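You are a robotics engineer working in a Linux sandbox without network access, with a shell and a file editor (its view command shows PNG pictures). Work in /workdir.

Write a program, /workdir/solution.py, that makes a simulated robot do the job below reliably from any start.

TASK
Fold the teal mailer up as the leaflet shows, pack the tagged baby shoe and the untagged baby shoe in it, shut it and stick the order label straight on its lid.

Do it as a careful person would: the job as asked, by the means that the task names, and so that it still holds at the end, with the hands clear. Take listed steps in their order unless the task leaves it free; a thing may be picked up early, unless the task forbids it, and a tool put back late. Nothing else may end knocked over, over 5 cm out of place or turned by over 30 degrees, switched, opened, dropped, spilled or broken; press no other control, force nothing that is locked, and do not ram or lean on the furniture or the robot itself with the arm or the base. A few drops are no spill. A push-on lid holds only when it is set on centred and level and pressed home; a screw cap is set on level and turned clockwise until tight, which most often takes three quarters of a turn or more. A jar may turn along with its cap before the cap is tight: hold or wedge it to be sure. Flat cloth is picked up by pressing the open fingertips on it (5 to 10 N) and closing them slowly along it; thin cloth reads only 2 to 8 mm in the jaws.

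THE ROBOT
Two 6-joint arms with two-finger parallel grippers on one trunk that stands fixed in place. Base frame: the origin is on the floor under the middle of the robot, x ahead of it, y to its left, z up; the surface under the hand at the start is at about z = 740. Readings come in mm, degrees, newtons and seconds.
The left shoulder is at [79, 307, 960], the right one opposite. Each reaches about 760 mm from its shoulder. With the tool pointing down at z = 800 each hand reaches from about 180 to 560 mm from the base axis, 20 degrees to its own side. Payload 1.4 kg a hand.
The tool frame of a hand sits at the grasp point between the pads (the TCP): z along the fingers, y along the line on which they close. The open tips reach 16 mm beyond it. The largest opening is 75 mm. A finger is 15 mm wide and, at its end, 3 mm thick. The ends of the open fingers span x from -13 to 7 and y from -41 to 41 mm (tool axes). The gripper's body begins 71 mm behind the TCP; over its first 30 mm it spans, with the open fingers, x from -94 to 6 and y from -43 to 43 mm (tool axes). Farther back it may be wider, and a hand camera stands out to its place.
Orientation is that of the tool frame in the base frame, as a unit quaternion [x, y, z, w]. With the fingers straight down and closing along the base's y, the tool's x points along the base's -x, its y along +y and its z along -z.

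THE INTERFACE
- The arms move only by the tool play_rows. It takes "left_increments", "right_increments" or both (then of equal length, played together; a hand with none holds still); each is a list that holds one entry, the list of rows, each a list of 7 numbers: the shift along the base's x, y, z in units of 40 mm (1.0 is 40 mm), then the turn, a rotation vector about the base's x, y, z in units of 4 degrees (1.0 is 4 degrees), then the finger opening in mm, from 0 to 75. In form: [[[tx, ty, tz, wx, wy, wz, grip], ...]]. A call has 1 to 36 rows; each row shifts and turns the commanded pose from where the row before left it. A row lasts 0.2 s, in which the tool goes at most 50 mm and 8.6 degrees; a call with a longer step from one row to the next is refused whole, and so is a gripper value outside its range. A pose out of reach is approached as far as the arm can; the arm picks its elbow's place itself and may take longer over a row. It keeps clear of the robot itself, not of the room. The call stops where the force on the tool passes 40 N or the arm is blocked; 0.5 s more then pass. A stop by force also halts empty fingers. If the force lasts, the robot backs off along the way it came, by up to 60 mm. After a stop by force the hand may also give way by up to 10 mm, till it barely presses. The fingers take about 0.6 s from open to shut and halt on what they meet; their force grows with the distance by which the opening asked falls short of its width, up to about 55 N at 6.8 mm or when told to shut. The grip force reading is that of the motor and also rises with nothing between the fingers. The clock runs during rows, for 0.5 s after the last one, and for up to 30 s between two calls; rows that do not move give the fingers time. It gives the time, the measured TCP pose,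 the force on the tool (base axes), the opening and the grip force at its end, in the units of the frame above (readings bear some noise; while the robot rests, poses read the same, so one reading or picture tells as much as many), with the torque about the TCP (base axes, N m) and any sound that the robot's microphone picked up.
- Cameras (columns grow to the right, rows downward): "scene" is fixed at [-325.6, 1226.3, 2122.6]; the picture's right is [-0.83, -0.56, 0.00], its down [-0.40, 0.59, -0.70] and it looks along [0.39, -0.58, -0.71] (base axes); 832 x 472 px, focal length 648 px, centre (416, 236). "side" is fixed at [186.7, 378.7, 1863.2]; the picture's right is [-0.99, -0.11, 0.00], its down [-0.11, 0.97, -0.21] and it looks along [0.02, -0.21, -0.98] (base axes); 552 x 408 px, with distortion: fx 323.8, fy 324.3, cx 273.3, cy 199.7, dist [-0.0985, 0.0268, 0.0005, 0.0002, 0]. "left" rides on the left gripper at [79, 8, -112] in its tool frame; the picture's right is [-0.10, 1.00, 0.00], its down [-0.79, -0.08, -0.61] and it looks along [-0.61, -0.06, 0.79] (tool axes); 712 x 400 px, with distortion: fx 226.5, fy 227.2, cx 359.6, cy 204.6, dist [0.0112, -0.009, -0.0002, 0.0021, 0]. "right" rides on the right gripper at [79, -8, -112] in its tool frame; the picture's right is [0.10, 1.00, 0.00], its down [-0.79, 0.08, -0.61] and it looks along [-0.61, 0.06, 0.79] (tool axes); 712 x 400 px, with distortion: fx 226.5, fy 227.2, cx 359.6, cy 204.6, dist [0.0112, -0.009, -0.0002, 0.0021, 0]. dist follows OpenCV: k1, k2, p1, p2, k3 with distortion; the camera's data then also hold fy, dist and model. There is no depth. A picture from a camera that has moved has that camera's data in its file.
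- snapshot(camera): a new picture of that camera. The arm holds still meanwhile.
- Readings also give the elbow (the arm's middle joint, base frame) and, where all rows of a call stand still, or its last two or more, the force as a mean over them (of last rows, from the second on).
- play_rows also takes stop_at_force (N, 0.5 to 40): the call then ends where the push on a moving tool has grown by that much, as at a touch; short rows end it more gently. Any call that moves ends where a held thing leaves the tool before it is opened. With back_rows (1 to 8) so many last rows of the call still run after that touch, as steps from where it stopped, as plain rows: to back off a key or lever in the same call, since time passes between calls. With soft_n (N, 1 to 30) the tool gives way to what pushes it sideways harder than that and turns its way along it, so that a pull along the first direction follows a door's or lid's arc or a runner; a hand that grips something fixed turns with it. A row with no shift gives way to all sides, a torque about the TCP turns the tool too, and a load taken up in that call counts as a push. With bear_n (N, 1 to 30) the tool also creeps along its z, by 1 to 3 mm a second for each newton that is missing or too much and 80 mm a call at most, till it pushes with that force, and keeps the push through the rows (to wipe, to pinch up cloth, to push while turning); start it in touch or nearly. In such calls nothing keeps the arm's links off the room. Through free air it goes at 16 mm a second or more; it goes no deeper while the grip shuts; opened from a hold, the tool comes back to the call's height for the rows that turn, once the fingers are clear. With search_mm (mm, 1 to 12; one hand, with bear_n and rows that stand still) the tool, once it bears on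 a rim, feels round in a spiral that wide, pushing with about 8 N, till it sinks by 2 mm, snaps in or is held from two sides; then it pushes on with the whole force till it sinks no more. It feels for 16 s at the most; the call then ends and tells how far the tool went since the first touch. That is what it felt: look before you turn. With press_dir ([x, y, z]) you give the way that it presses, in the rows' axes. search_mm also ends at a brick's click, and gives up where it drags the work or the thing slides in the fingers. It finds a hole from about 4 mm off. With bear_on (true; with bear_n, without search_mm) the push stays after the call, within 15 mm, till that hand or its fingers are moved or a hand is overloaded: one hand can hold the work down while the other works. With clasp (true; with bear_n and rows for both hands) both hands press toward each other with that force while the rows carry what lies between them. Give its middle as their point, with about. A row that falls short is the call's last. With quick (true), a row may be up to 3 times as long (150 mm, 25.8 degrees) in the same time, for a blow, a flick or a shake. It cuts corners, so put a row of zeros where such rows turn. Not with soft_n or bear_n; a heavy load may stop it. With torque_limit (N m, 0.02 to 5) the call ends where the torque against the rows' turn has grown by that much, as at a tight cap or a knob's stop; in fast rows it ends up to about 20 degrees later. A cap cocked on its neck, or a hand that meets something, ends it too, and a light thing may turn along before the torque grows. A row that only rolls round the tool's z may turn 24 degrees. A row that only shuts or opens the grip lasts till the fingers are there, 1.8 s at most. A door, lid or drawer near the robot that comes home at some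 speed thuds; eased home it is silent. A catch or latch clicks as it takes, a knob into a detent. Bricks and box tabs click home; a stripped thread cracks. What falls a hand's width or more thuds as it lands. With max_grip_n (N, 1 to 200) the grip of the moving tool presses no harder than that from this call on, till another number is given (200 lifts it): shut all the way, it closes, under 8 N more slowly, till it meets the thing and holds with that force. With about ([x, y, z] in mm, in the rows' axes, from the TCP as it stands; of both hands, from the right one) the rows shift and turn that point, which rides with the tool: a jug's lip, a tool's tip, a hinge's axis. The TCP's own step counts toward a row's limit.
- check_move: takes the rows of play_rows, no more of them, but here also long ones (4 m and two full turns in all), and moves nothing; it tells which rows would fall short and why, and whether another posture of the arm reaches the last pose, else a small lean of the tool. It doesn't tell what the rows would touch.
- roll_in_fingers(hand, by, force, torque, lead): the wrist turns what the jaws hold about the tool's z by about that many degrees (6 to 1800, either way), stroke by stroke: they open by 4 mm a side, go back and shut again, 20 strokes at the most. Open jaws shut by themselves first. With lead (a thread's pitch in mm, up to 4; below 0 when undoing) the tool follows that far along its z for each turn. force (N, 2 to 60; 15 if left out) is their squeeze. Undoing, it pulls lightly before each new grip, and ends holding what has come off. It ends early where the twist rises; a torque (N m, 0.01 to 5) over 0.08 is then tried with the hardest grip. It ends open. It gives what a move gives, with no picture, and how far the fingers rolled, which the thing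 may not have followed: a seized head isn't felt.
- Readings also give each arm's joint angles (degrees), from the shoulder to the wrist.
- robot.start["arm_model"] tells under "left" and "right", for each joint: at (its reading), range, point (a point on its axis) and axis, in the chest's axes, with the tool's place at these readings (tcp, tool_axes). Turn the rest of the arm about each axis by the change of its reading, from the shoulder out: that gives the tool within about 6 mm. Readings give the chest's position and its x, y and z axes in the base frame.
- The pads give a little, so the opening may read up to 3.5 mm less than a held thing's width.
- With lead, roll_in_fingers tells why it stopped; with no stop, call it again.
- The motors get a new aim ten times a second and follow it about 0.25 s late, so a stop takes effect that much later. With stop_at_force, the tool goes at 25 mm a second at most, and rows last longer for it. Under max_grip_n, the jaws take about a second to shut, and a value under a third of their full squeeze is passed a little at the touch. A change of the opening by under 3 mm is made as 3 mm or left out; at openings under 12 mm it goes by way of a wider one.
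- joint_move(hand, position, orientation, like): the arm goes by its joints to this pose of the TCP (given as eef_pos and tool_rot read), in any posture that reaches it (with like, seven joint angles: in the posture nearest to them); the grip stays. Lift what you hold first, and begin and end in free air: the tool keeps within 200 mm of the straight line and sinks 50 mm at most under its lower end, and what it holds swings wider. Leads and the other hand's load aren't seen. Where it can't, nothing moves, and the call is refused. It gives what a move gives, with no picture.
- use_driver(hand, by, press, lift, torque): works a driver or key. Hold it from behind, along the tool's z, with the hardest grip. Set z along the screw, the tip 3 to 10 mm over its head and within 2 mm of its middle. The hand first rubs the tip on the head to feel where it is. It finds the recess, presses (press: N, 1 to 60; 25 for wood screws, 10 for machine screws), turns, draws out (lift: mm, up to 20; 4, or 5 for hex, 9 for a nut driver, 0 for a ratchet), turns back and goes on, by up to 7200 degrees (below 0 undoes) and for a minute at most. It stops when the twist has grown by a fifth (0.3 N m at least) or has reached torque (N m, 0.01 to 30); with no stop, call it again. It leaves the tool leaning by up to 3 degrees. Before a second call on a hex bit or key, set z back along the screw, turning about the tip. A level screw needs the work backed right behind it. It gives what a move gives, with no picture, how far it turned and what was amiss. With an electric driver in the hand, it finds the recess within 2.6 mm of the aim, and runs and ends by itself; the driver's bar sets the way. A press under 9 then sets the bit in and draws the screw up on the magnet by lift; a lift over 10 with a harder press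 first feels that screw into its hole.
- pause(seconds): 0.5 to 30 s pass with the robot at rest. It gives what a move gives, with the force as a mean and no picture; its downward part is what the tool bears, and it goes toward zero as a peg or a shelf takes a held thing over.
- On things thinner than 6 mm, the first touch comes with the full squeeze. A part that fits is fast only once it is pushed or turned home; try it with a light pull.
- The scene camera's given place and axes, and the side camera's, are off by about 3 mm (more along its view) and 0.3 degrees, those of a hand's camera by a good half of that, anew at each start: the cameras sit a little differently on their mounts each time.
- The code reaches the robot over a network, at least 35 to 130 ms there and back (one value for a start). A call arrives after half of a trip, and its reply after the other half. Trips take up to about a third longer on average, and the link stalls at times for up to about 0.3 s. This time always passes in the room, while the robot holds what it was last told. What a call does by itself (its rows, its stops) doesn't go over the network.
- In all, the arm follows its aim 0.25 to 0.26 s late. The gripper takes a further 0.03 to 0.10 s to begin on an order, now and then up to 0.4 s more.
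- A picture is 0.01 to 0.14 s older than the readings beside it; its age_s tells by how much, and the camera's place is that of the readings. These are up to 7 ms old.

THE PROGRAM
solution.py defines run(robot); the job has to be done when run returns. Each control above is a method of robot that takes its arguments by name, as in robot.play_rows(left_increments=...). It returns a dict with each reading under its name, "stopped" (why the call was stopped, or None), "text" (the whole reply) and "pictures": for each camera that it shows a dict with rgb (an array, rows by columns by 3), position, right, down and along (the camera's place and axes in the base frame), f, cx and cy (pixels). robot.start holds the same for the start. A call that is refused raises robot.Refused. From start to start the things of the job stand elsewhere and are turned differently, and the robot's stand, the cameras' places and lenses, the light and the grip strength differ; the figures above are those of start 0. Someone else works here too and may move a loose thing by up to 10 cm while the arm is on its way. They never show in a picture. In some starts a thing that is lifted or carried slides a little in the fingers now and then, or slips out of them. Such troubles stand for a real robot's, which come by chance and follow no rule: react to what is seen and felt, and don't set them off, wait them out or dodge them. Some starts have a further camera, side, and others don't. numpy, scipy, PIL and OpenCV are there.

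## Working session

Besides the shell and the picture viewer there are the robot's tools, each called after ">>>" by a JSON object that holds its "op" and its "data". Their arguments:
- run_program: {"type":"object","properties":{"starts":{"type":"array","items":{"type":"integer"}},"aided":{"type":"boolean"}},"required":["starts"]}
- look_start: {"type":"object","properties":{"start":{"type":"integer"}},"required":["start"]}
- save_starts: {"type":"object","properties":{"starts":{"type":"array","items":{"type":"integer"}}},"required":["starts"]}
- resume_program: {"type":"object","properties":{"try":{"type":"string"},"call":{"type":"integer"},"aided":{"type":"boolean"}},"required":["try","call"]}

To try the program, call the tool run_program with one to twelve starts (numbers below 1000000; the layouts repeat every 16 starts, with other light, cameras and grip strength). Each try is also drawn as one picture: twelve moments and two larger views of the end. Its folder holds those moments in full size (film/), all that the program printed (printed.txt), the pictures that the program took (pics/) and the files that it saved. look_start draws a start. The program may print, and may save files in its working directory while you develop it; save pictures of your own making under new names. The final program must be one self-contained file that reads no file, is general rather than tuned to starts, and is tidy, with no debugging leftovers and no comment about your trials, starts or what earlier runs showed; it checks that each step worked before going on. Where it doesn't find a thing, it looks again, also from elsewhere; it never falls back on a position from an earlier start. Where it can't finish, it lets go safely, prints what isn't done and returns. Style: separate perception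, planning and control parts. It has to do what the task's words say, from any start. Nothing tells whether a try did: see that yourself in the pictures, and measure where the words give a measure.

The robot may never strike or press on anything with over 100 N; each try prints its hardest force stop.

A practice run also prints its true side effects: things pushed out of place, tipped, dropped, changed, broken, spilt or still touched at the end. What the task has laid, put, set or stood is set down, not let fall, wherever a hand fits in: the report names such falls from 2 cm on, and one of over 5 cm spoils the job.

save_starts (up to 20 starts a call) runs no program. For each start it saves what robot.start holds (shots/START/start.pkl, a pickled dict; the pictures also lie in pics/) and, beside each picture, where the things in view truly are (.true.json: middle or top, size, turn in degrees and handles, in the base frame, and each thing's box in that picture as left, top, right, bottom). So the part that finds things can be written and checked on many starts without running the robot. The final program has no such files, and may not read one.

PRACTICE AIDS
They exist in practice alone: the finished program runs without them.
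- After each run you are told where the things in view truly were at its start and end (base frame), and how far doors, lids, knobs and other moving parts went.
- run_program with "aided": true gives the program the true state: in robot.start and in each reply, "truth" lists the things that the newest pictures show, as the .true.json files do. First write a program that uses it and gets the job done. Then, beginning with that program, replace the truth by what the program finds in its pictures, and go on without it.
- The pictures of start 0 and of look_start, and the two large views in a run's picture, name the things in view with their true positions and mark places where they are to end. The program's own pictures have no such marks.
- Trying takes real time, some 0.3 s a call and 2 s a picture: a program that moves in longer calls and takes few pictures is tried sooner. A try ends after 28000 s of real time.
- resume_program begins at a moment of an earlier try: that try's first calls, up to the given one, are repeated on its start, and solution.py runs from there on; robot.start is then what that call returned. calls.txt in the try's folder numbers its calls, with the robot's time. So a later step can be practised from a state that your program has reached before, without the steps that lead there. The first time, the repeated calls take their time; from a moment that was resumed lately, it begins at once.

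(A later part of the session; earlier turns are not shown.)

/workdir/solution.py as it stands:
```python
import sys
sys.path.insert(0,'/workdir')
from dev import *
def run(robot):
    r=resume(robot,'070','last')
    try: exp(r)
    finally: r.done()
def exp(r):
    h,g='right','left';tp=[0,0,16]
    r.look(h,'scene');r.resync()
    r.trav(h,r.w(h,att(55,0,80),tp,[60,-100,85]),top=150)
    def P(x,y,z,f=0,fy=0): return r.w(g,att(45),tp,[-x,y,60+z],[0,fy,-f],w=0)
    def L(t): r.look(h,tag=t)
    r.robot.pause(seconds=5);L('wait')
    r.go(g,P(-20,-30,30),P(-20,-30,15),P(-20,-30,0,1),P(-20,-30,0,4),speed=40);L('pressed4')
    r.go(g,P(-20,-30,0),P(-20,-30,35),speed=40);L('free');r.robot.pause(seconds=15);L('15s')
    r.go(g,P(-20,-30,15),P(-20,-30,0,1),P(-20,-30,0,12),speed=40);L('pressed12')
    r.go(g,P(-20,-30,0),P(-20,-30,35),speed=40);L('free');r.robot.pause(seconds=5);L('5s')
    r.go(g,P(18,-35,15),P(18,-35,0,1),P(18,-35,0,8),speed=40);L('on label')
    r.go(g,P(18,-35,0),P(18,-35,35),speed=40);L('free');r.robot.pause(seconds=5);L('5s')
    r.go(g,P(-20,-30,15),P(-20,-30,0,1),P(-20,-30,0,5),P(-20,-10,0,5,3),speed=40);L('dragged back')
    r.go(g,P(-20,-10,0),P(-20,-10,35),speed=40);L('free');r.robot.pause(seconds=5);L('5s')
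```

```bash
cd /workdir && sed -n 250,480p dev.py
```

```text
        s.go(h,*[way(a) for a in np.linspace(a0,a1,int((a1-a0)/8)+2)],speed=v);p=s.now(h,tp)-hinge;a0=a1
        s.say('edge',*out,f'r0 {r0:.1f} r {np.hypot(p@run,p[2]):.1f} a {np.degrees(np.arctan2(p[2],p@run)):.1f}');s.look(h)
    ok=np.hypot(p@run,p[2])>r0-5
    s.go(h,s.w(h,R,tp,hinge+(r0+2)*u(top)),s.w(h,R,tp,hinge+(r0+12)*u(top-10)),s.w(h,R,tp,hinge+(r0+14)*u(top-10)+25*run),speed=100)
    return ok
Dev.edge=_edge
def _preset(r,h,y=-8):
    Yv=y*Y
    ok=r.edge(h,att(10),[146.2,y],[1,0],59.3,.0012,72)
    def C(p,w,tl=10,f=(0,0,0)): return r.w(h,att(tl),[0,-w/2,0],np.array(p)+Yv,f,w=w)
    r.go(h,C([213,0,45],45),C([211,0,24],45),speed=100);r.look(h)
    r.go(h,*[C(roll(o,t,57),w,tl,f*tang(o+2*t)) for o,t,w,tl,f in((0,12,45,10,0),(5,20,45,10,.4),(14,27,32,6,.6),(25,31,16,3,.6))],speed=50);r.look(h)
    def P(o,t,w=0,k=1): return r.w(h,att(90-o-2*t),[0,0,0],roll(o,t,57)+Yv,k*mf(o,.002)/58*tang(o),w=w)
    r.go(h,P(25,31),P(25,31),P(25,31));r.say('w',r[h].width);r.look(h)
    r.go(h,P(40,24),P(55,17),P(70,11),P(86,5),speed=60);r.look(h,'scene')
    r.go(h,P(65,8,k=.5),P(42,12,k=0),P(42,12,30,0),P(42,12,30,0),speed=80);r.go(h,shift(0,0,40)@r[h].goal,speed=120);r.look(h)
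Dev.preset=_preset
def _rollin(r,h,y=-20):
    Yv=y*Y
    def L(p,tl,w,f=(0,0,0)): return r.w(h,att(tl),[0,w/2+3,16],np.array(p)+Yv,f,w=w)
    def O(z,tl,w,f,x=86.8): return r.w(h,att(tl),[0,-max(w,6)/2,16],[x,y,z],f,w=w)
    r.go(h,L([190,0,125],30,0),L([185,0,66],35,0),speed=150)
    r.go(h,*[L(roll(o,t,39),tl,w,f*tang(o+2*t)) for o,t,tl,w,f in((33,12,38,5,0),(45,17,44,20,.3),(58,19,50,38,.5),(70,20,55,48,.7),(80,21,55,48,1),(90,21,55,48,1.2))],speed=50);r.say(r.now(h,[0,27,16]),roll(90,21,39));r.look(h)
    r.go(h,O(50,38,48,[-1.2,0,-1]),O(49,18,44,[-1.2,0,-2]),O(43,4,39,[-1.2,0,-2.5]),O(31,0,29,[-1.2,0,-2.5]),O(24,0,14,[-1,0,-2]),speed=40);r.say(r.now(h,[0,-7,16]));r.look(h)
    C=O(24,0,0,[-1,0,0]);r.go(h,C,C,C,speed=30,max_grip_n=12);r.say('w',r[h].width,r[h].reading[h+'_finger_force'],r.now(h,[0,0,16]));r.look(h)
    r.go(h,O(20,0,0,[-1,0,-6]),O(18,0,0,[-1,0,-16]),speed=30);r.say(r[h].width,r.now(h,[0,0,16]));r.look(h,'scene')
Dev.rollin=_rollin
def _walls(r,h,g):
    tp=[0,0,16]
    def FW(z,w,f=0): return r.w(h,att(30,0,90),tp,[45,-62,z],[0,0,-f],w=w)
    r.go(h,FW(90,45),FW(28,45),speed=120);r.go(h,FW(28,0),FW(28,0),FW(28,0));r.say('w',r[h].width)
    r.B=shift(18,0,0)@r.B;r.go(h,FW(28,0),FW(28,0,7),speed=40);r.look(h,'scene');r.resync()
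    def E(lean,a,f=0,up=0,dx=0,fy=0,c=-39):
        p=earpose(1,lean,79,23,55.2,0)[1];way=r.w(g,att(18,a,90),[0,-39,16],p+[dx,0,up],[0,fy,-f],w=75);way.point=np.array([0,c*-SIDE[g],16.]);return way
    r.go(g,E(28,-2,up=70),E(28,-2,up=15),speed=120);r.settle(g,within=1.5);r.look(g);r.ck('over')
    r.go(g,E(28,-2,up=3),E(28,-2,1),E(27,-2,2.5,fy=-.5),E(24,-2,3.5,fy=-1),speed=30)
    r.go(g,E(12,-2,4,fy=-.8),E(0,0,5,fy=-.3),E(-1,0,9,c=0,dx=-4),speed=40);r.say(r.now(g,[0,-39,16]));r.look(g)
    r.go(h,FW(28,0),FW(28,20),FW(28,20),FW(110,20),speed=120);r.look(g,'scene')
Dev.walls=_walls
def _walls(r,h,g):
    tp=[0,0,16]
    def FW(z,w,f=0): return r.w(h,att(30,0,90),tp,[45,-62,z],[0,0,-f],w=w)
    r.go(h,FW(90,45),FW(28,45),speed=120);r.go(h,FW(28,0),FW(28,0),FW(28,0));r.say('w',r[h].width)
    r.B=shift(18,0,0)@r.B;r.go(h,FW(28,0),FW(28,0,7),speed=40);r.look('scene');r.resync()
    def E(lean,a,f=0,up=0,dx=0,fy=0,c=-39,fx=0):
        p=earpose(1,lean,79,23,55.2,0)[1];way=r.w(g,att(18,a,90),[0,-39,16],p+[dx,0,up],[fx,fy,-f],w=75);way.point=np.array([0,c*-SIDE[g],16.]);return way
    r.go(g,E(30,-2,up=70),E(30,-2,up=15),speed=120);r.settle(g,within=1.5);r.ck('over')
    r.go(g,E(30,-2,up=3),E(30,-2,1),E(29,-2,2.5,fy=-.5,fx=-.4,dx=-1),E(25,-2,3.5,fy=-1,fx=-1,dx=-4),E(12,-2,4,fy=-.8,fx=-1,dx=-4),speed=30)
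    p=r.now(g,[0,-39,16]);r.say(p);r.look(g);fx=-1+np.clip(.2*(83.5-p[0]),-1.5,1.5)
    r.go(g,E(6,-2,4,fy=-.6,fx=fx,dx=-4),E(0,0,5,fy=-.3,fx=fx,dx=-4),E(-1,0,9,c=0,dx=-4,fx=fx),speed=40);r.say(r.now(g,[0,-39,16]));r.look(g)
    r.go(h,FW(28,0),FW(28,20),FW(28,20),FW(110,20),speed=120);r.look('scene')
Dev.walls=_walls
def _rollin(r,h,y=-20):
    Yv=y*Y
    def L(p,tl,w,f=(0,0,0)): return r.w(h,att(tl),[0,w/2+3,16],np.array(p)+Yv,f,w=w)
    def O(z,tl,w,f,x=86.8): return r.w(h,att(tl,np.interp(tl,[0,20],[12,0])),[0,-max(w,6)/2,16],[x,y,z],f,w=w)
    r.go(h,L([190,0,125],30,0),L([185,0,66],35,0),speed=150)
    r.go(h,*[L(roll(o,t,39),tl,w,f*tang(o+2*t)) for o,t,tl,w,f in((33,12,38,5,0),(45,17,44,20,.3),(58,19,50,38,.5),(70,20,55,48,.7),(80,21,55,48,1),(90,21,55,48,1.2))],speed=50);r.say(r.now(h,[0,27,16]),roll(90,21,39));r.look(h)
    r.go(h,O(50,38,48,[-1.2,0,-1]),O(49,18,44,[-1.2,0,-2]),O(42,4,39,[-1.2,0,-2.5]),O(28,0,31,[-1.2,0,-2.5]),O(15,0,22,[-1,0,-2]),speed=40);r.say(r.now(h,[0,-7,16]));r.look(h)
    c0=r.clicks
    for grip,f in((7,18),(4,26),(25,26)):
        C=O(14,0,0,[-1,0,0]);r.go(h,C,C,C,C,speed=30,max_grip_n=200);r.say('w',r[h].width,r[h].reading[h+'_finger_force'],r.now(h,[0,0,16]));r.look(h)
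        r.go(h,C,C,max_grip_n=grip);r.say('w',r[h].width,r[h].reading[h+'_finger_force'])
        r.go(h,O(14,0,0,[-1,0,-6]),O(14,0,0,[-1,0,-f]),speed=30);r.say(f,r[h].width,r[h].reading[h+'_finger_force'],r.now(h,[0,0,16]));r.look(h)
        if r.clicks>=c0+2: break
Dev.rollin=_rollin
def _shoe(r,name,yb,h='left'):
    t=r.T[name];c=np.array(t['centre']);best=None;tp=np.array([0,0,16.])
    for sg in(0,180):
        for tilt in range(0,41,5):
            R=spin(Z*(t['yaw']+sg))@spin(Y*-tilt)@DOWN;T=place(R,tp,[c[0],c[1],760]);P=r.w(h,att(tilt,0,90),tp,[0,yb,22])
            m=min(joint_margin(r[h].model.joints(a)) for a in(T,shift(0,0,90)@T,P.tool));cost=-min(m,20)+.2*abs(tilt-10)
            if best is None or cost<best[0]: best=cost,T,tilt,m
    _,T,tilt,m=best;r.say('shoe',name,tilt,m)
    r.go(h,Way(shift(0,0,130)@T,70),speed=200);r.settle(h,within=2);r.look(h);r.go(h,T,speed=100);r.say('w',r.grip(h,0,max_grip_n=15),r[h].reading[h+'_finger_force']);r.go(h,shift(0,0,110)@T,speed=120);w=r[h].width;r.say(w);r.look(h)
    P=lambda z,w=None:r.w(h,att(tilt,0,90),tp,[0,yb,z],w=w)
    r.go(h,P(130),P(95),speed=200);r.settle(h,within=1.5);r.look(h);r.go(h,P(30),P(21),speed=70);r.say(r.now(h,tp));r.go(h,P(21,w+7),P(21,w+7),P(21,w+7),P(110),speed=90,max_grip_n=200);r.look(h,'scene')
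    r.say({k:(v['centre'],v['yaw'],v['tilt']) for k,v in r.T.items() if 'shoe' in k})
Dev.shoe=_shoe
def lidpt(al,s,d,x): return np.array([x,62-s*cosd(al)-d*sind(al),59+s*sind(al)-d*cosd(al)])
def _shut(r,h,g,al0=154):
    tp=np.array([0,0,16.])
    def FW(z,w,f=0,x=48,y=-62): return r.w(g,att(55,0,90),tp,[x,y,z],[0,f/4,-f],w=w)
    r.trav(g,FW(78,30),top=130);r.settle(g,within=2);r.go(g,FW(46,30),speed=60);r.go(g,FW(46,0),FW(46,0),FW(46,0),FW(46,0,4));r.say('w',r[g].width)
    s=80
    def P(al,d=0,x=62,lean=None,k=1):
        M=k*3*(8+.82*max(0,(90-al+65-8)/1.82));n=np.array([0,-sind(al),-cosd(al)]);f=n if lean is None else np.array([0,-sind(lean),-cosd(lean)])
        off=np.interp(al,[0,60,90,154],[1,5,6,16])
        return r.w(h,att(55,np.interp(al,[60,150],[0,20])),tp,lidpt(al,s,-off-d,x),M/s/(f@n)*f,w=0)
    r.trav(h,P(al0,14,135,k=0),top=130);r.go(h,P(al0,14,k=0),speed=100);r.look(h,'scene')
    r.go(h,*[P(a) for a in(al0,140,125,110)],P(95,lean=80),speed=70);r.look(g,'scene');r.go(h,P(80,lean=55),P(70,lean=40),P(60,lean=25),speed=70);r.look(g,'scene');r.ck('lid60')
    r.go(g,FW(46,0),FW(46,20),FW(46,20),FW(78,20,x=62),FW(80,0,x=60,y=-100),FW(72,0,x=30,y=-95),speed=100);r.look(g,'scene')
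    r.go(h,P(48,lean=15),P(38,lean=10),P(31,lean=5),speed=50);r.look(g,'scene')
    r.go(g,r.w(g,att(55,0,90),tp,[30,-60,76],[0,.6,0]),speed=30);r.look(g,'scene')
    r.go(h,P(22,lean=5),P(14,lean=0),speed=30);r.look(g,'scene')
    r.go(g,FW(80,0,x=40,y=-100),speed=80);r.go(h,P(6,lean=0),P(0,lean=0),P(0,lean=0,k=3),speed=30);r.look(g,'scene');r.ck('pressed')
    r.go(h,P(0,lean=0,k=0),P(0,10,k=0),speed=30);r.look(g,'scene');r.go(h,P(0,40,130,k=0),speed=60);r.look(g,'scene')
Dev.shut=_shut
def _trav(r,h,way,top=210,speed=260):
    way=way if isinstance(way,Way) else Way(way);a=r[h]
    def lifted(T):
        up=max(0,740+top-apply(T,[0,0,16])[2]);d=unit((arm_root(h)-T[:3,3])*(1,1,0))
        for k in(0,.3,.6,1):
            U_=shift(*(up*(Z+k*d)))@T
            if joint_margin(a.model.joints(U_))>8: break
        return U_
    A,B_=lifted(a.goal),lifted(way.tool);qa,qb=a.model.joints(A),a.model.joints(B_);n=int(np.abs(qa-qb).max()/8)+1
    mid=[a.model.tool((q,gravity_torque(h,q),0.)) for q in np.linspace(qa,qb,n+1)]
    r.go(h,Way(a.goal),*[Way(T,way.opening if i else None) for i,T in enumerate(mid)],way,speed=speed)
Dev.trav=_trav
def _shoe(r,name,yb,h='left'):
    tp=np.array([0,0,16.])
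    for attempt in range(3):
        t=r.T[name];c=np.array(t['centre']);best=None
        for sg in(0,180):
            for tilt in range(0,41,5):
                R=spin(Z*(t['yaw']+sg))@spin(Y*-tilt)@DOWN;T=place(R,tp,[c[0],c[1],760]);P=r.w(h,att(tilt,0,90),tp,[0,yb,22])
                m=min(joint_margin(r[h].model.joints(a)) for a in(T,shift(0,0,90)@T,P.tool));cost=-min(m,15)+.2*abs(tilt-10)
                if best is None or cost<best[0]: best=cost,T,tilt,m
        _,T,tilt,m=best;r.say('shoe',name,c,tilt,m)
        r.trav(h,Way(shift(0,0,70)@T,70),top=(210,110)[attempt>0]);r.settle(h,within=2);r.look(h,'scene')
        if np.linalg.norm(np.array(r.T[name]['centre'])-c)>4: continue
        r.go(h,T,speed=100);r.look(h);r.say(r.T.get(name,{}).get('centre'));r.grip(h,0,max_grip_n=15);r.say('w',r.grip(h,0),r[h].reading[h+'_finger_force']);r.go(h,shift(0,0,70)@T,speed=120);w=r[h].width;r.say(w);r.look(h,'scene')
        if w>20 or not r.ang: break
    P=lambda z,w=None:r.w(h,att(tilt,0,90),tp,[0,yb,z],w=w)
    r.trav(h,P(95),top=200,speed=200);r.settle(h,within=1.5);r.look(h);r.go(h,P(30),P(21),speed=70);r.say(r.now(h,tp));r.go(h,P(21,w+7),P(21,w+7),P(21,w+7),P(110),speed=90,max_grip_n=200);r.look(h,'scene')
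    r.say({k:(v['centre'],v['yaw'],v['tilt']) for k,v in r.T.items() if 'shoe' in k})
Dev.shoe=_shoe
Dev.W=property(lambda s:s.B)
def _shut(r,h,g,al0=154,yaw=-72):
    tp=np.array([0,0,16.])
    def FW(z,w,f=0,x=48,y=-62,fy=None): return r.w(g,att(55,0,90),tp,[x,y,z],[0,f/4 if fy is None else fy,-f],w=w)
    r.trav(g,FW(78,30),top=130);r.settle(g,within=2);r.go(g,FW(46,30),speed=60);r.go(g,FW(46,0),FW(46,0),FW(46,0));r.say('w',r[g].width)
    r.B=planar(r.B[0,3]+55,r.B[1,3],yaw);r.go(g,FW(46,0),FW(46,0,4),speed=40);r.look('scene');r.resync()
    s=80
    def P(al,d=0,x=62,lean=None,k=1):
        M=k*3*(8+.82*max(0,(90-al+65-8)/1.82));n=np.array([0,-sind(al),-cosd(al)]);f=n if lean is None else np.array([0,-sind(lean),-cosd(lean)])
        off=np.interp(al,[0,60,90,154],[1,5,6,16])
        return r.w(h,att(55,np.interp(al,[60,150],[0,20])),tp,lidpt(al,s,-off-d,x),M/s/(f@n)*f,w=0)
    r.P=None
    r.trav(h,P(al0,14,135,k=0),top=170);r.go(h,P(al0,14,k=0),speed=100)
    r.go(h,*[P(a) for a in(al0,140,125,110)],P(95,lean=80),P(80,lean=50),P(70,lean=32),P(58,lean=18),speed=70);r.look(g,'scene');r.ck('lid60')
    r.go(g,FW(46,0),FW(46,16),FW(46,16),FW(72,16,x=62),speed=100);r.look('scene');r.go(h,P(48,lean=10),speed=50);r.go(g,FW(76,0,x=60,y=-100),FW(70,0,x=25,y=-92),speed=100)
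    r.go(h,P(38,lean=5),P(32,lean=0),speed=50);r.look(g,'scene');r.resync()
    r.go(g,FW(70,0,x=25,y=-48,fy=1.2),speed=30);r.say(r.now(g,tp));r.look(g,'scene')
    r.go(h,P(24,lean=0,k=1.3),P(16,lean=0,k=1.8),speed=30);r.say(r.now(h,tp));r.look(g,'scene')
    r.go(g,FW(74,0,x=30,y=-100),speed=80);r.look(g);r.go(h,P(6,lean=0,k=1.5),P(0,lean=0,k=1.5),P(0,lean=0,k=4),speed=30);r.say(r.now(h,tp));r.look(g,'scene');r.ck('pressed')
    r.go(h,P(0,lean=0,k=0),P(0,12,k=0),speed=30);r.say(r.now(h,tp));r.look(g,'scene');r.go(h,P(0,lean=0,k=2),speed=30);r.look('scene');r.resync()
Dev.shut=_shut
def LG(psi,dl,cam):
    n=np.array([0,sind(dl),cosd(dl)]);R=facing([0,cosd(dl),-sind(dl)],X*cam)
    return spin(n*psi)@R
def _label(r,psi=8,cam=-1):
    h,g='right','left';tp=np.array([0,0,16.]);Lb=shift(542,-427,815)@turn(Z,-55)
    def T(y,z,w=None,dl=35,F=None,x=0): return Way((Lb if F is None else F)@place(LG(psi,dl,cam),tp,[x,y,z]),w)
    def see(*c): r.look(*c);r.say({k:(v['centre'],v['yaw'],v['tilt'],v['size'],v['foot_top_z']) for k,v in r.T.items() if 'label' in k})
    r.trav(h,T(-65,5,24),top=170);r.settle(h,within=1);r.go(h,T(-28,0),speed=50);r.settle(h,within=1);see(h)
    r.go(h,T(-28,0,0),T(-28,0,0),T(-28,0,0),T(-28,0,0),max_grip_n=200);r.say('w',r[h].width);see(h,'scene');r.ck('pinched')
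    r.go(h,T(-23,22),speed=40);r.say(r[h].force);see(h);r.go(h,T(-15,48),T(-15,75),speed=40);r.say(r[h].force,r[h].width);see(h,'scene')
    F=r.B@shift(19,0,61)
    r.trav(h,T(-28,70,F=F),top=170,speed=200);r.settle(h,within=1);see(h,g,'scene');r.ck('held')
    r.go(h,T(-22,40,F=F),speed=40);see(g);r.go(h,T(-24,25,F=F),speed=30);see(g);r.go(h,T(-27,9,F=F),speed=30);see(h,g);r.ck('laid')
    def P(x,y,z,f=0): return r.w(g,att(45),tp,[-19-x,y,61+z],[0,0,-f],w=0)
    r.go(g,P(-39,-6,3),P(-30,10,8),P(0,22,8),P(0,22,0,1),P(0,22,0,6),speed=50);see(h,g)
    r.go(h,T(-27,9,14,F=F),T(-27,9,14,F=F),T(-27,9,14,F=F));see(h,g);r.go(h,T(-45,8,F=F),speed=20);r.say(r[h].force);see(h,g);r.go(h,T(-70,15,F=F),T(-70,60,F=F),speed=40);see(h,g,'scene')
Dev.label=_label
def _shut(r,h,g,al0=154,yaw=-72):
    tp=np.array([0,0,16.])
    def FW(z,w,f=0,x=40,y=-62,fy=None,t=60): return r.w(g,att(t,0,90),tp,[x,y,z],[0,f/4 if fy is None else fy,-f],w=w)
    r.trav(g,FW(78,30),top=130);r.settle(g,within=2);r.go(g,FW(47,30),speed=60);r.go(g,FW(47,0),FW(47,0),FW(47,0));r.say('w',r[g].width)
    r.B=planar(r.B[0,3]+55,r.B[1,3],yaw);r.go(g,FW(47,0),FW(47,0,4),speed=40);r.look('scene');r.resync()
    def P(al,d=0,lean=None,k=1,out=0):
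        M=k*3*(8+.82*max(0,(90-al+65-8)/1.82));n=np.array([0,-sind(al),-cosd(al)]);f=n if lean is None else np.array([0,-sind(lean),-cosd(lean)])
        R=att(np.interp(al,[50,88],[45,68]),np.interp(al,[110,150],[0,12]));s=np.interp(al,[60,100],[68,76]);x=np.interp(al,[100,150],[20,35])
        return r.w(h,R,[5,0,16],lidpt(al,s,-1.5-d-max(0,-cosd(al))*((77-x)*.6+3),x+out),M/s/(f@n)*f,w=0)
    r.trav(h,P(al0,14,k=0,out=100),top=170);r.go(h,P(al0,14,k=0),speed=100);r.look('scene')
    r.go(h,*[P(a) for a in(al0,140,125,110)],P(92,lean=75),speed=70);r.look("scene");r.go(h,P(86,lean=60),P(78,lean=45),P(72,lean=36),speed=70);r.look(g,'scene');r.ck('lid60')
    r.go(g,FW(47,0),FW(47,14),FW(47,14),FW(70,14,x=62),FW(72,0,x=65,y=-100),speed=100);r.look('scene');r.go(h,P(58,lean=22),P(48,lean=12),P(40,lean=6),P(33,lean=0),speed=50)
    r.look(g,'scene');r.resync();r.go(g,FW(70,0,x=20,y=-92,t=55),speed=100)
    r.go(g,FW(70,0,x=20,y=-48,fy=1.2,t=55),speed=30);r.say(r.now(g,tp));r.look(g,'scene')
    r.go(h,P(24,lean=0,k=1.3),P(16,lean=0,k=1.8),speed=30);r.say(r.now(h,tp));r.look(g,'scene')
    r.go(g,FW(74,0,x=30,y=-100,t=55),speed=80);r.look(g);r.go(h,P(6,lean=0,k=1.5),P(0,lean=0,k=1.5),P(0,lean=0,k=3),speed=30);r.say(r.now(h,tp));r.look(g,'scene');r.ck('pressed')
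    r.go(h,P(0,lean=0,k=0),P(0,12,k=0),speed=30);r.say(r.now(h,tp));r.look(g,'scene');r.go(h,P(0,lean=0,k=2),speed=30);r.look('scene');r.resync()
Dev.shut=_shut
def _shut(r,h,g,al0=154,yaw=-72):
    tp=np.array([0,0,16.])
    def FW(z,w,f=0,x=40,y=-62,fy=None,t=60): return r.w(g,att(t,0,90),tp,[x,y,z],[0,f/4 if fy is None else fy,-f],w=w)
    r.trav(g,FW(78,30),top=130);r.settle(g,within=2);r.go(g,FW(47,30),speed=60);r.go(g,FW(47,0),FW(47,0),FW(47,0));r.say('w',r[g].width)
    r.B=planar(r.B[0,3]+55,r.B[1,3],yaw);r.go(g,FW(47,0),FW(47,0,4),speed=40);r.look('scene');r.resync()
    def P(al,d=0,lean=None,k=1,out=0):
        M=k*3*(8+.82*max(0,(90-al+65-8)/1.82));n=np.array([0,-sind(al),-cosd(al)]);f=n if lean is None else np.array([0,-sind(lean),-cosd(lean)])
        R=att(np.interp(al,[50,88],[45,68]),np.interp(al,[110,150],[0,12]));s=np.interp(al,[60,100],[68,76]);x=np.interp(al,[100,150],[15,35])
        return r.w(h,R,[5,0,16],lidpt(al,s,-1.5-d-max(0,-cosd(al))*((77-x)*.6+3),x+out),M/s/(f@n)*f,w=0)
    def TK(al,T,q,f=0,d=0):
        a=T-al;u=np.array([0,-cosd(a),-sind(a)]);n=np.array([0,sind(a),-cosd(a)]);p=lidpt(al,121.7,0,-5)+q*u-(4+d)*n
        return r.w(g,att(45,10,90),tp,p,f*n,w=0)
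    r.trav(h,P(al0,14,k=0,out=100),top=170);r.go(h,P(al0,14,k=0),speed=100)
    r.go(h,*[P(a) for a in(al0,140,125,110)],P(92,lean=75),P(86,lean=60),P(78,lean=45),P(72,lean=36),speed=70)
    r.go(g,FW(47,0),FW(47,14),FW(47,14),FW(70,14,x=62),FW(72,0,x=65,y=-100),speed=100);r.go(h,P(58,lean=22),P(48,lean=14),speed=50)
    r.look(g,'scene');r.resync();r.ck('lid48');r.go(g,TK(46,91,36,d=25),speed=100)
    r.move({g:[TK(46,91,36),TK(44,102,36,.9),TK(42,112,36,1.6)],h:[P(48,lean=14),P(44,lean=25),P(42,lean=35)]},speed=30);r.say(r.now(g,tp),r.now(h,tp));r.look(g,'scene')
    r.move({g:[TK(34,112,36,1.6),TK(26,112,36,1.6)],h:[P(34,lean=30),P(26,lean=26)]},speed=30);r.say(r.now(g,tp),r.now(h,tp));r.look(g,'scene')
    r.move({g:[TK(18,108,27,1.6)],h:[P(15,lean=18,k=1.4)]},speed=30);r.say(r.now(g,tp),r.now(h,tp));r.look(g,'scene')
    r.move({g:[TK(18,100,22,d=30)],h:[P(12,lean=0,k=1.4)]},speed=50);r.look(g);r.go(h,P(6,lean=0,k=1.5),P(0,lean=0,k=1.5),P(0,lean=0,k=3),speed=30);r.say(r.now(h,tp));r.look(g,'scene');r.ck('pressed')
    r.go(h,P(0,lean=0,k=0),P(0,15,k=0),speed=30);r.say(r.now(h,tp));r.look(g,'scene');r.go(h,P(0,lean=0,k=2),speed=30);r.look('scene');r.resync()
Dev.shut=_shut
def _label(r,psi=8,cam=-1,depth=34):
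    h,g='right','left';tp=np.array([0,0,16.]);Lb=shift(542,-427,815)@turn(Z,-55);L=42.5+depth
    def T(y,z,w=None,dl=35,F=None,x=0,low=0,f=(0,0,0)):
        R=LG(psi,dl,cam);F=Lb if F is None else F
        return Way(F@place(R,tp-[0,np.sign(R[:,1]@[0,1,1])*low/2,0],[x,y,z]),w,F[:3,:3]@np.array(f,float))
    def see(*c):
        r.look(*c);v=r.T.get('order label')
        if v: r.say(apply(invert(r.B),v['centre']),v['yaw']-heading(r.B),v['tilt'],v['foot_top_z'],'F',r.B[:3,:3].T@r[h].force)
    r.trav(h,T(-70,8,24),top=170);r.settle(h,within=1);r.go(h,T(-depth,2),speed=50);r.settle(h,within=1);see(h)
    r.go(h,T(-depth,2,0),T(-depth,2,0),T(-depth,2,0),T(-depth,2,0),max_grip_n=200);r.say('w',r[h].width);see(h)
    r.go(h,T(-28,24),T(-15,55),T(-15,75),speed=50)
    F=r.B@shift(19,0,61)
    def P(x,y,z,f=0): return r.w(g,att(45),tp,[-19-x,y,61+z],[0,0,-f],w=0)
    r.trav(h,T(42.5-L*cosd(41),L*sind(41)+15,F=F),top=170,speed=200);r.settle(h,within=1);see(h,g,'scene');r.ck('held')
    r.go(h,*[T(42.5-L*cosd(a),L*sind(a),F=F) for a in(41,33,25,16,9)],speed=30);see(h,g);r.ck('laid')
    r.go(g,P(-34,-6,3),P(-30,10,8),P(0,15,8),P(0,15,0,1),P(0,15,0,12),speed=50);see(h,g)
    y=-depth+2
    r.go(h,T(y,10,F=F),T(y,8,16,F=F,low=16),T(y,8,16,F=F,low=16),T(y+2,4,16,55,F=F,low=16),T(y+2,4,10,70,F=F,low=10),speed=40);see(h,g)
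    for d in(5,12,20,30): r.go(h,T(y-d,4,10,70,F=F,low=10),speed=20);r.say(d,r.now(h,tp));see(g)
    r.go(h,T(y-30,50,10,60,F=F),speed=40);see(h,g,'scene');r.ck('free')
    r.go(g,P(0,15,0,5),P(0,38,0,5),P(0,38,5),P(0,10,5),P(0,10,0,5),P(0,-38,0,5),P(0,-38,0),P(-20,-20,40),speed=40);see(h,g,'scene')
Dev.label=_label
```

```bash
cd /workdir && cat tmp/s049.py tmp/s050.py tmp/s051.py && cat runs/067*/solution.py
```

```text
import sys
sys.path.insert(0,'/workdir')
from dev import *
def run(robot):
    r=resume(robot,'045','held3')
    try: exp(r)
    finally: r.done()
def exp(r):
    h,g='right','left';y=-77;tp=[0,0,0];T0=36
    def W(a,b,f=1,w=0,up=0):
        F=(mf(a,.003)+mf(-b,.003)+20)/58.1*f
        return r.w(h,att(T0-a-b,0,90),tp,wlink(a,b)+y*Y+up*Z,F*tang(a),w=w)
    r.go(h,W(0,0,0,30,70),speed=150);r.settle(h)
    r.go(h,W(0,0,0,30),speed=80);r.grip(h,0);r.say(r[h].width)
    for path in (((8,-8),(20,-20),(35,-35),(50,-48),(70,-62),(90,-75),(110,-88)),((125,-100),(140,-112)),((150,-121),)):
        r.go(h,*[W(a,b) for a,b in path],speed=60);r.say(r.now(h,tp),wlink(*path[-1]));r.look(h,'scene')
    r.go(h,W(130,-108,.65),W(105,-85,.35),W(82,-64,0),speed=80);r.look(h);r.grip(h,40);r.go(h,W(82,-64,0,40,60));r.look(h,'scene');r.ck('B')
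    r.off(g,100)
import sys
sys.path.insert(0,'/workdir')
from dev import *
def run(robot):
    r=resume(robot,'049','last')
    try: exp(r)
    finally: r.done()
def exp(r):
    h,g='right','left'
    r.go(g,Way(place(DOWN,np.zeros(3),[300,330,920])),speed=250)
    R=facing([0,sind(8),-cosd(8)],X)@spin(Y*-20);p=np.array([25,-62-40*sind(13),40]);B0=r.B;B1=planar(355,-30,-90)
    def W(t,w=0,up=0): return Way(blend(B0,B1,t)@place(R,np.zeros(3),p+up*Z),w)
    r.go(h,Way(shift(0,0,60)@r[h].goal),W(0,36,110),W(0,36,50),speed=200);r.go(h,W(0,36),speed=80);r.grip(h,0);r.say('w',r[h].width)
    r.go(h,*[W(t) for t in np.linspace(0,1,6)[1:]],speed=100);r.settle(h);r.grip(h,36);r.go(h,W(1,36,70),speed=150)
    r.B=B1;r.look(h,'scene');r.resync();r.ck('away')
    r.press(g,att(25),[175,-20],14)
    r.ear(h,-1,13);r.ck('e1');r.ear(h,1,27);r.ck('e2')
import sys
sys.path.insert(0,'/workdir')
from dev import *
def run(robot):
    r=resume(robot,'050','e2')
    try: exp(r)
    finally: r.done()
def exp(r):
    h,g='right','left';tp=[0,0,16]
    r.go(h,r.w(h,att(25),tp,[175,-20,100]),speed=200);r.off(g,90);r.press(h,att(25),[175,-20],14);r.look('scene');r.resync()
    r.ear(g,-1,13);r.ear(g,1,27);r.ck('ears')
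    r.go(g,r.w(g,att(35,0,90),tp,[25,-5,100],w=0),speed=200);r.off(h,50);r.look('scene');r.resync();r.press(g,att(35,0,90),[25,-5],16);r.ck('held4')
    r.side(h);r.ck('side1')
import sys
sys.path.insert(0,'/workdir')
from dev import *
def run(robot):
    r=resume(robot,'064','pre2')
    try: exp(r)
    finally: r.done()
def exp(r):
    h,g='right','left';tp=[0,0,16];y=-20
    r.off(h,110);r.walls(h,g);r.ck('earheld');assert not r.ang or r.ang['Lo']>20
    r.rollin(h);r.ck('side1');assert not r.ang or r.ang['Ri']>80
    def O(k,z,w,x=83.3,yy=y,a=12,f=0): return r.w(k,att(0,a),[0,0,16],[x,yy,z],[0,0,-f],w=w)
    r.go(h,O(h,13,6),O(h,13,18),O(h,13,18),O(h,75,18,yy=-25),max_grip_n=200);r.go(h,r.w(h,att(20,12),tp,[45,-25,80],w=0));r.press(h,att(20,12),[26,-25],14);r.off(g,70)
    r.rollin(g);r.ck('side2');assert not r.ang or r.ang['Li']>80
    r.go(g,O(g,13,6),O(g,13,18),O(g,13,18),O(g,75,18,yy=-30),O(g,130,18,220,-60),max_grip_n=200);r.off(h,100);r.go(h,O(h,130,18,220,-60));r.look('scene');r.resync();r.ck('box')
    Lb=planar(542,-427,-55+90)
    for p,t,a in (([-120,0,200],10,0),([-90,0,110],45,0),([-60,90,80],40,-70)):
        r.trav(h,Way(Lb@place(spin(Z*a)@spin(Y*-t)@DOWN,np.array(tp,float),p),75),top=150);r.look(h)
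    r.trav(h,O(h,150,18,260,-60),top=150);r.look('scene')
    r.shoe('tagged baby shoe',23);r.shoe('untagged baby shoe',-25);r.resync();r.ck('packed')
    assert abs(r.T['teal mailer']['tilt'])<3
    r.shut(h,g,160)
```

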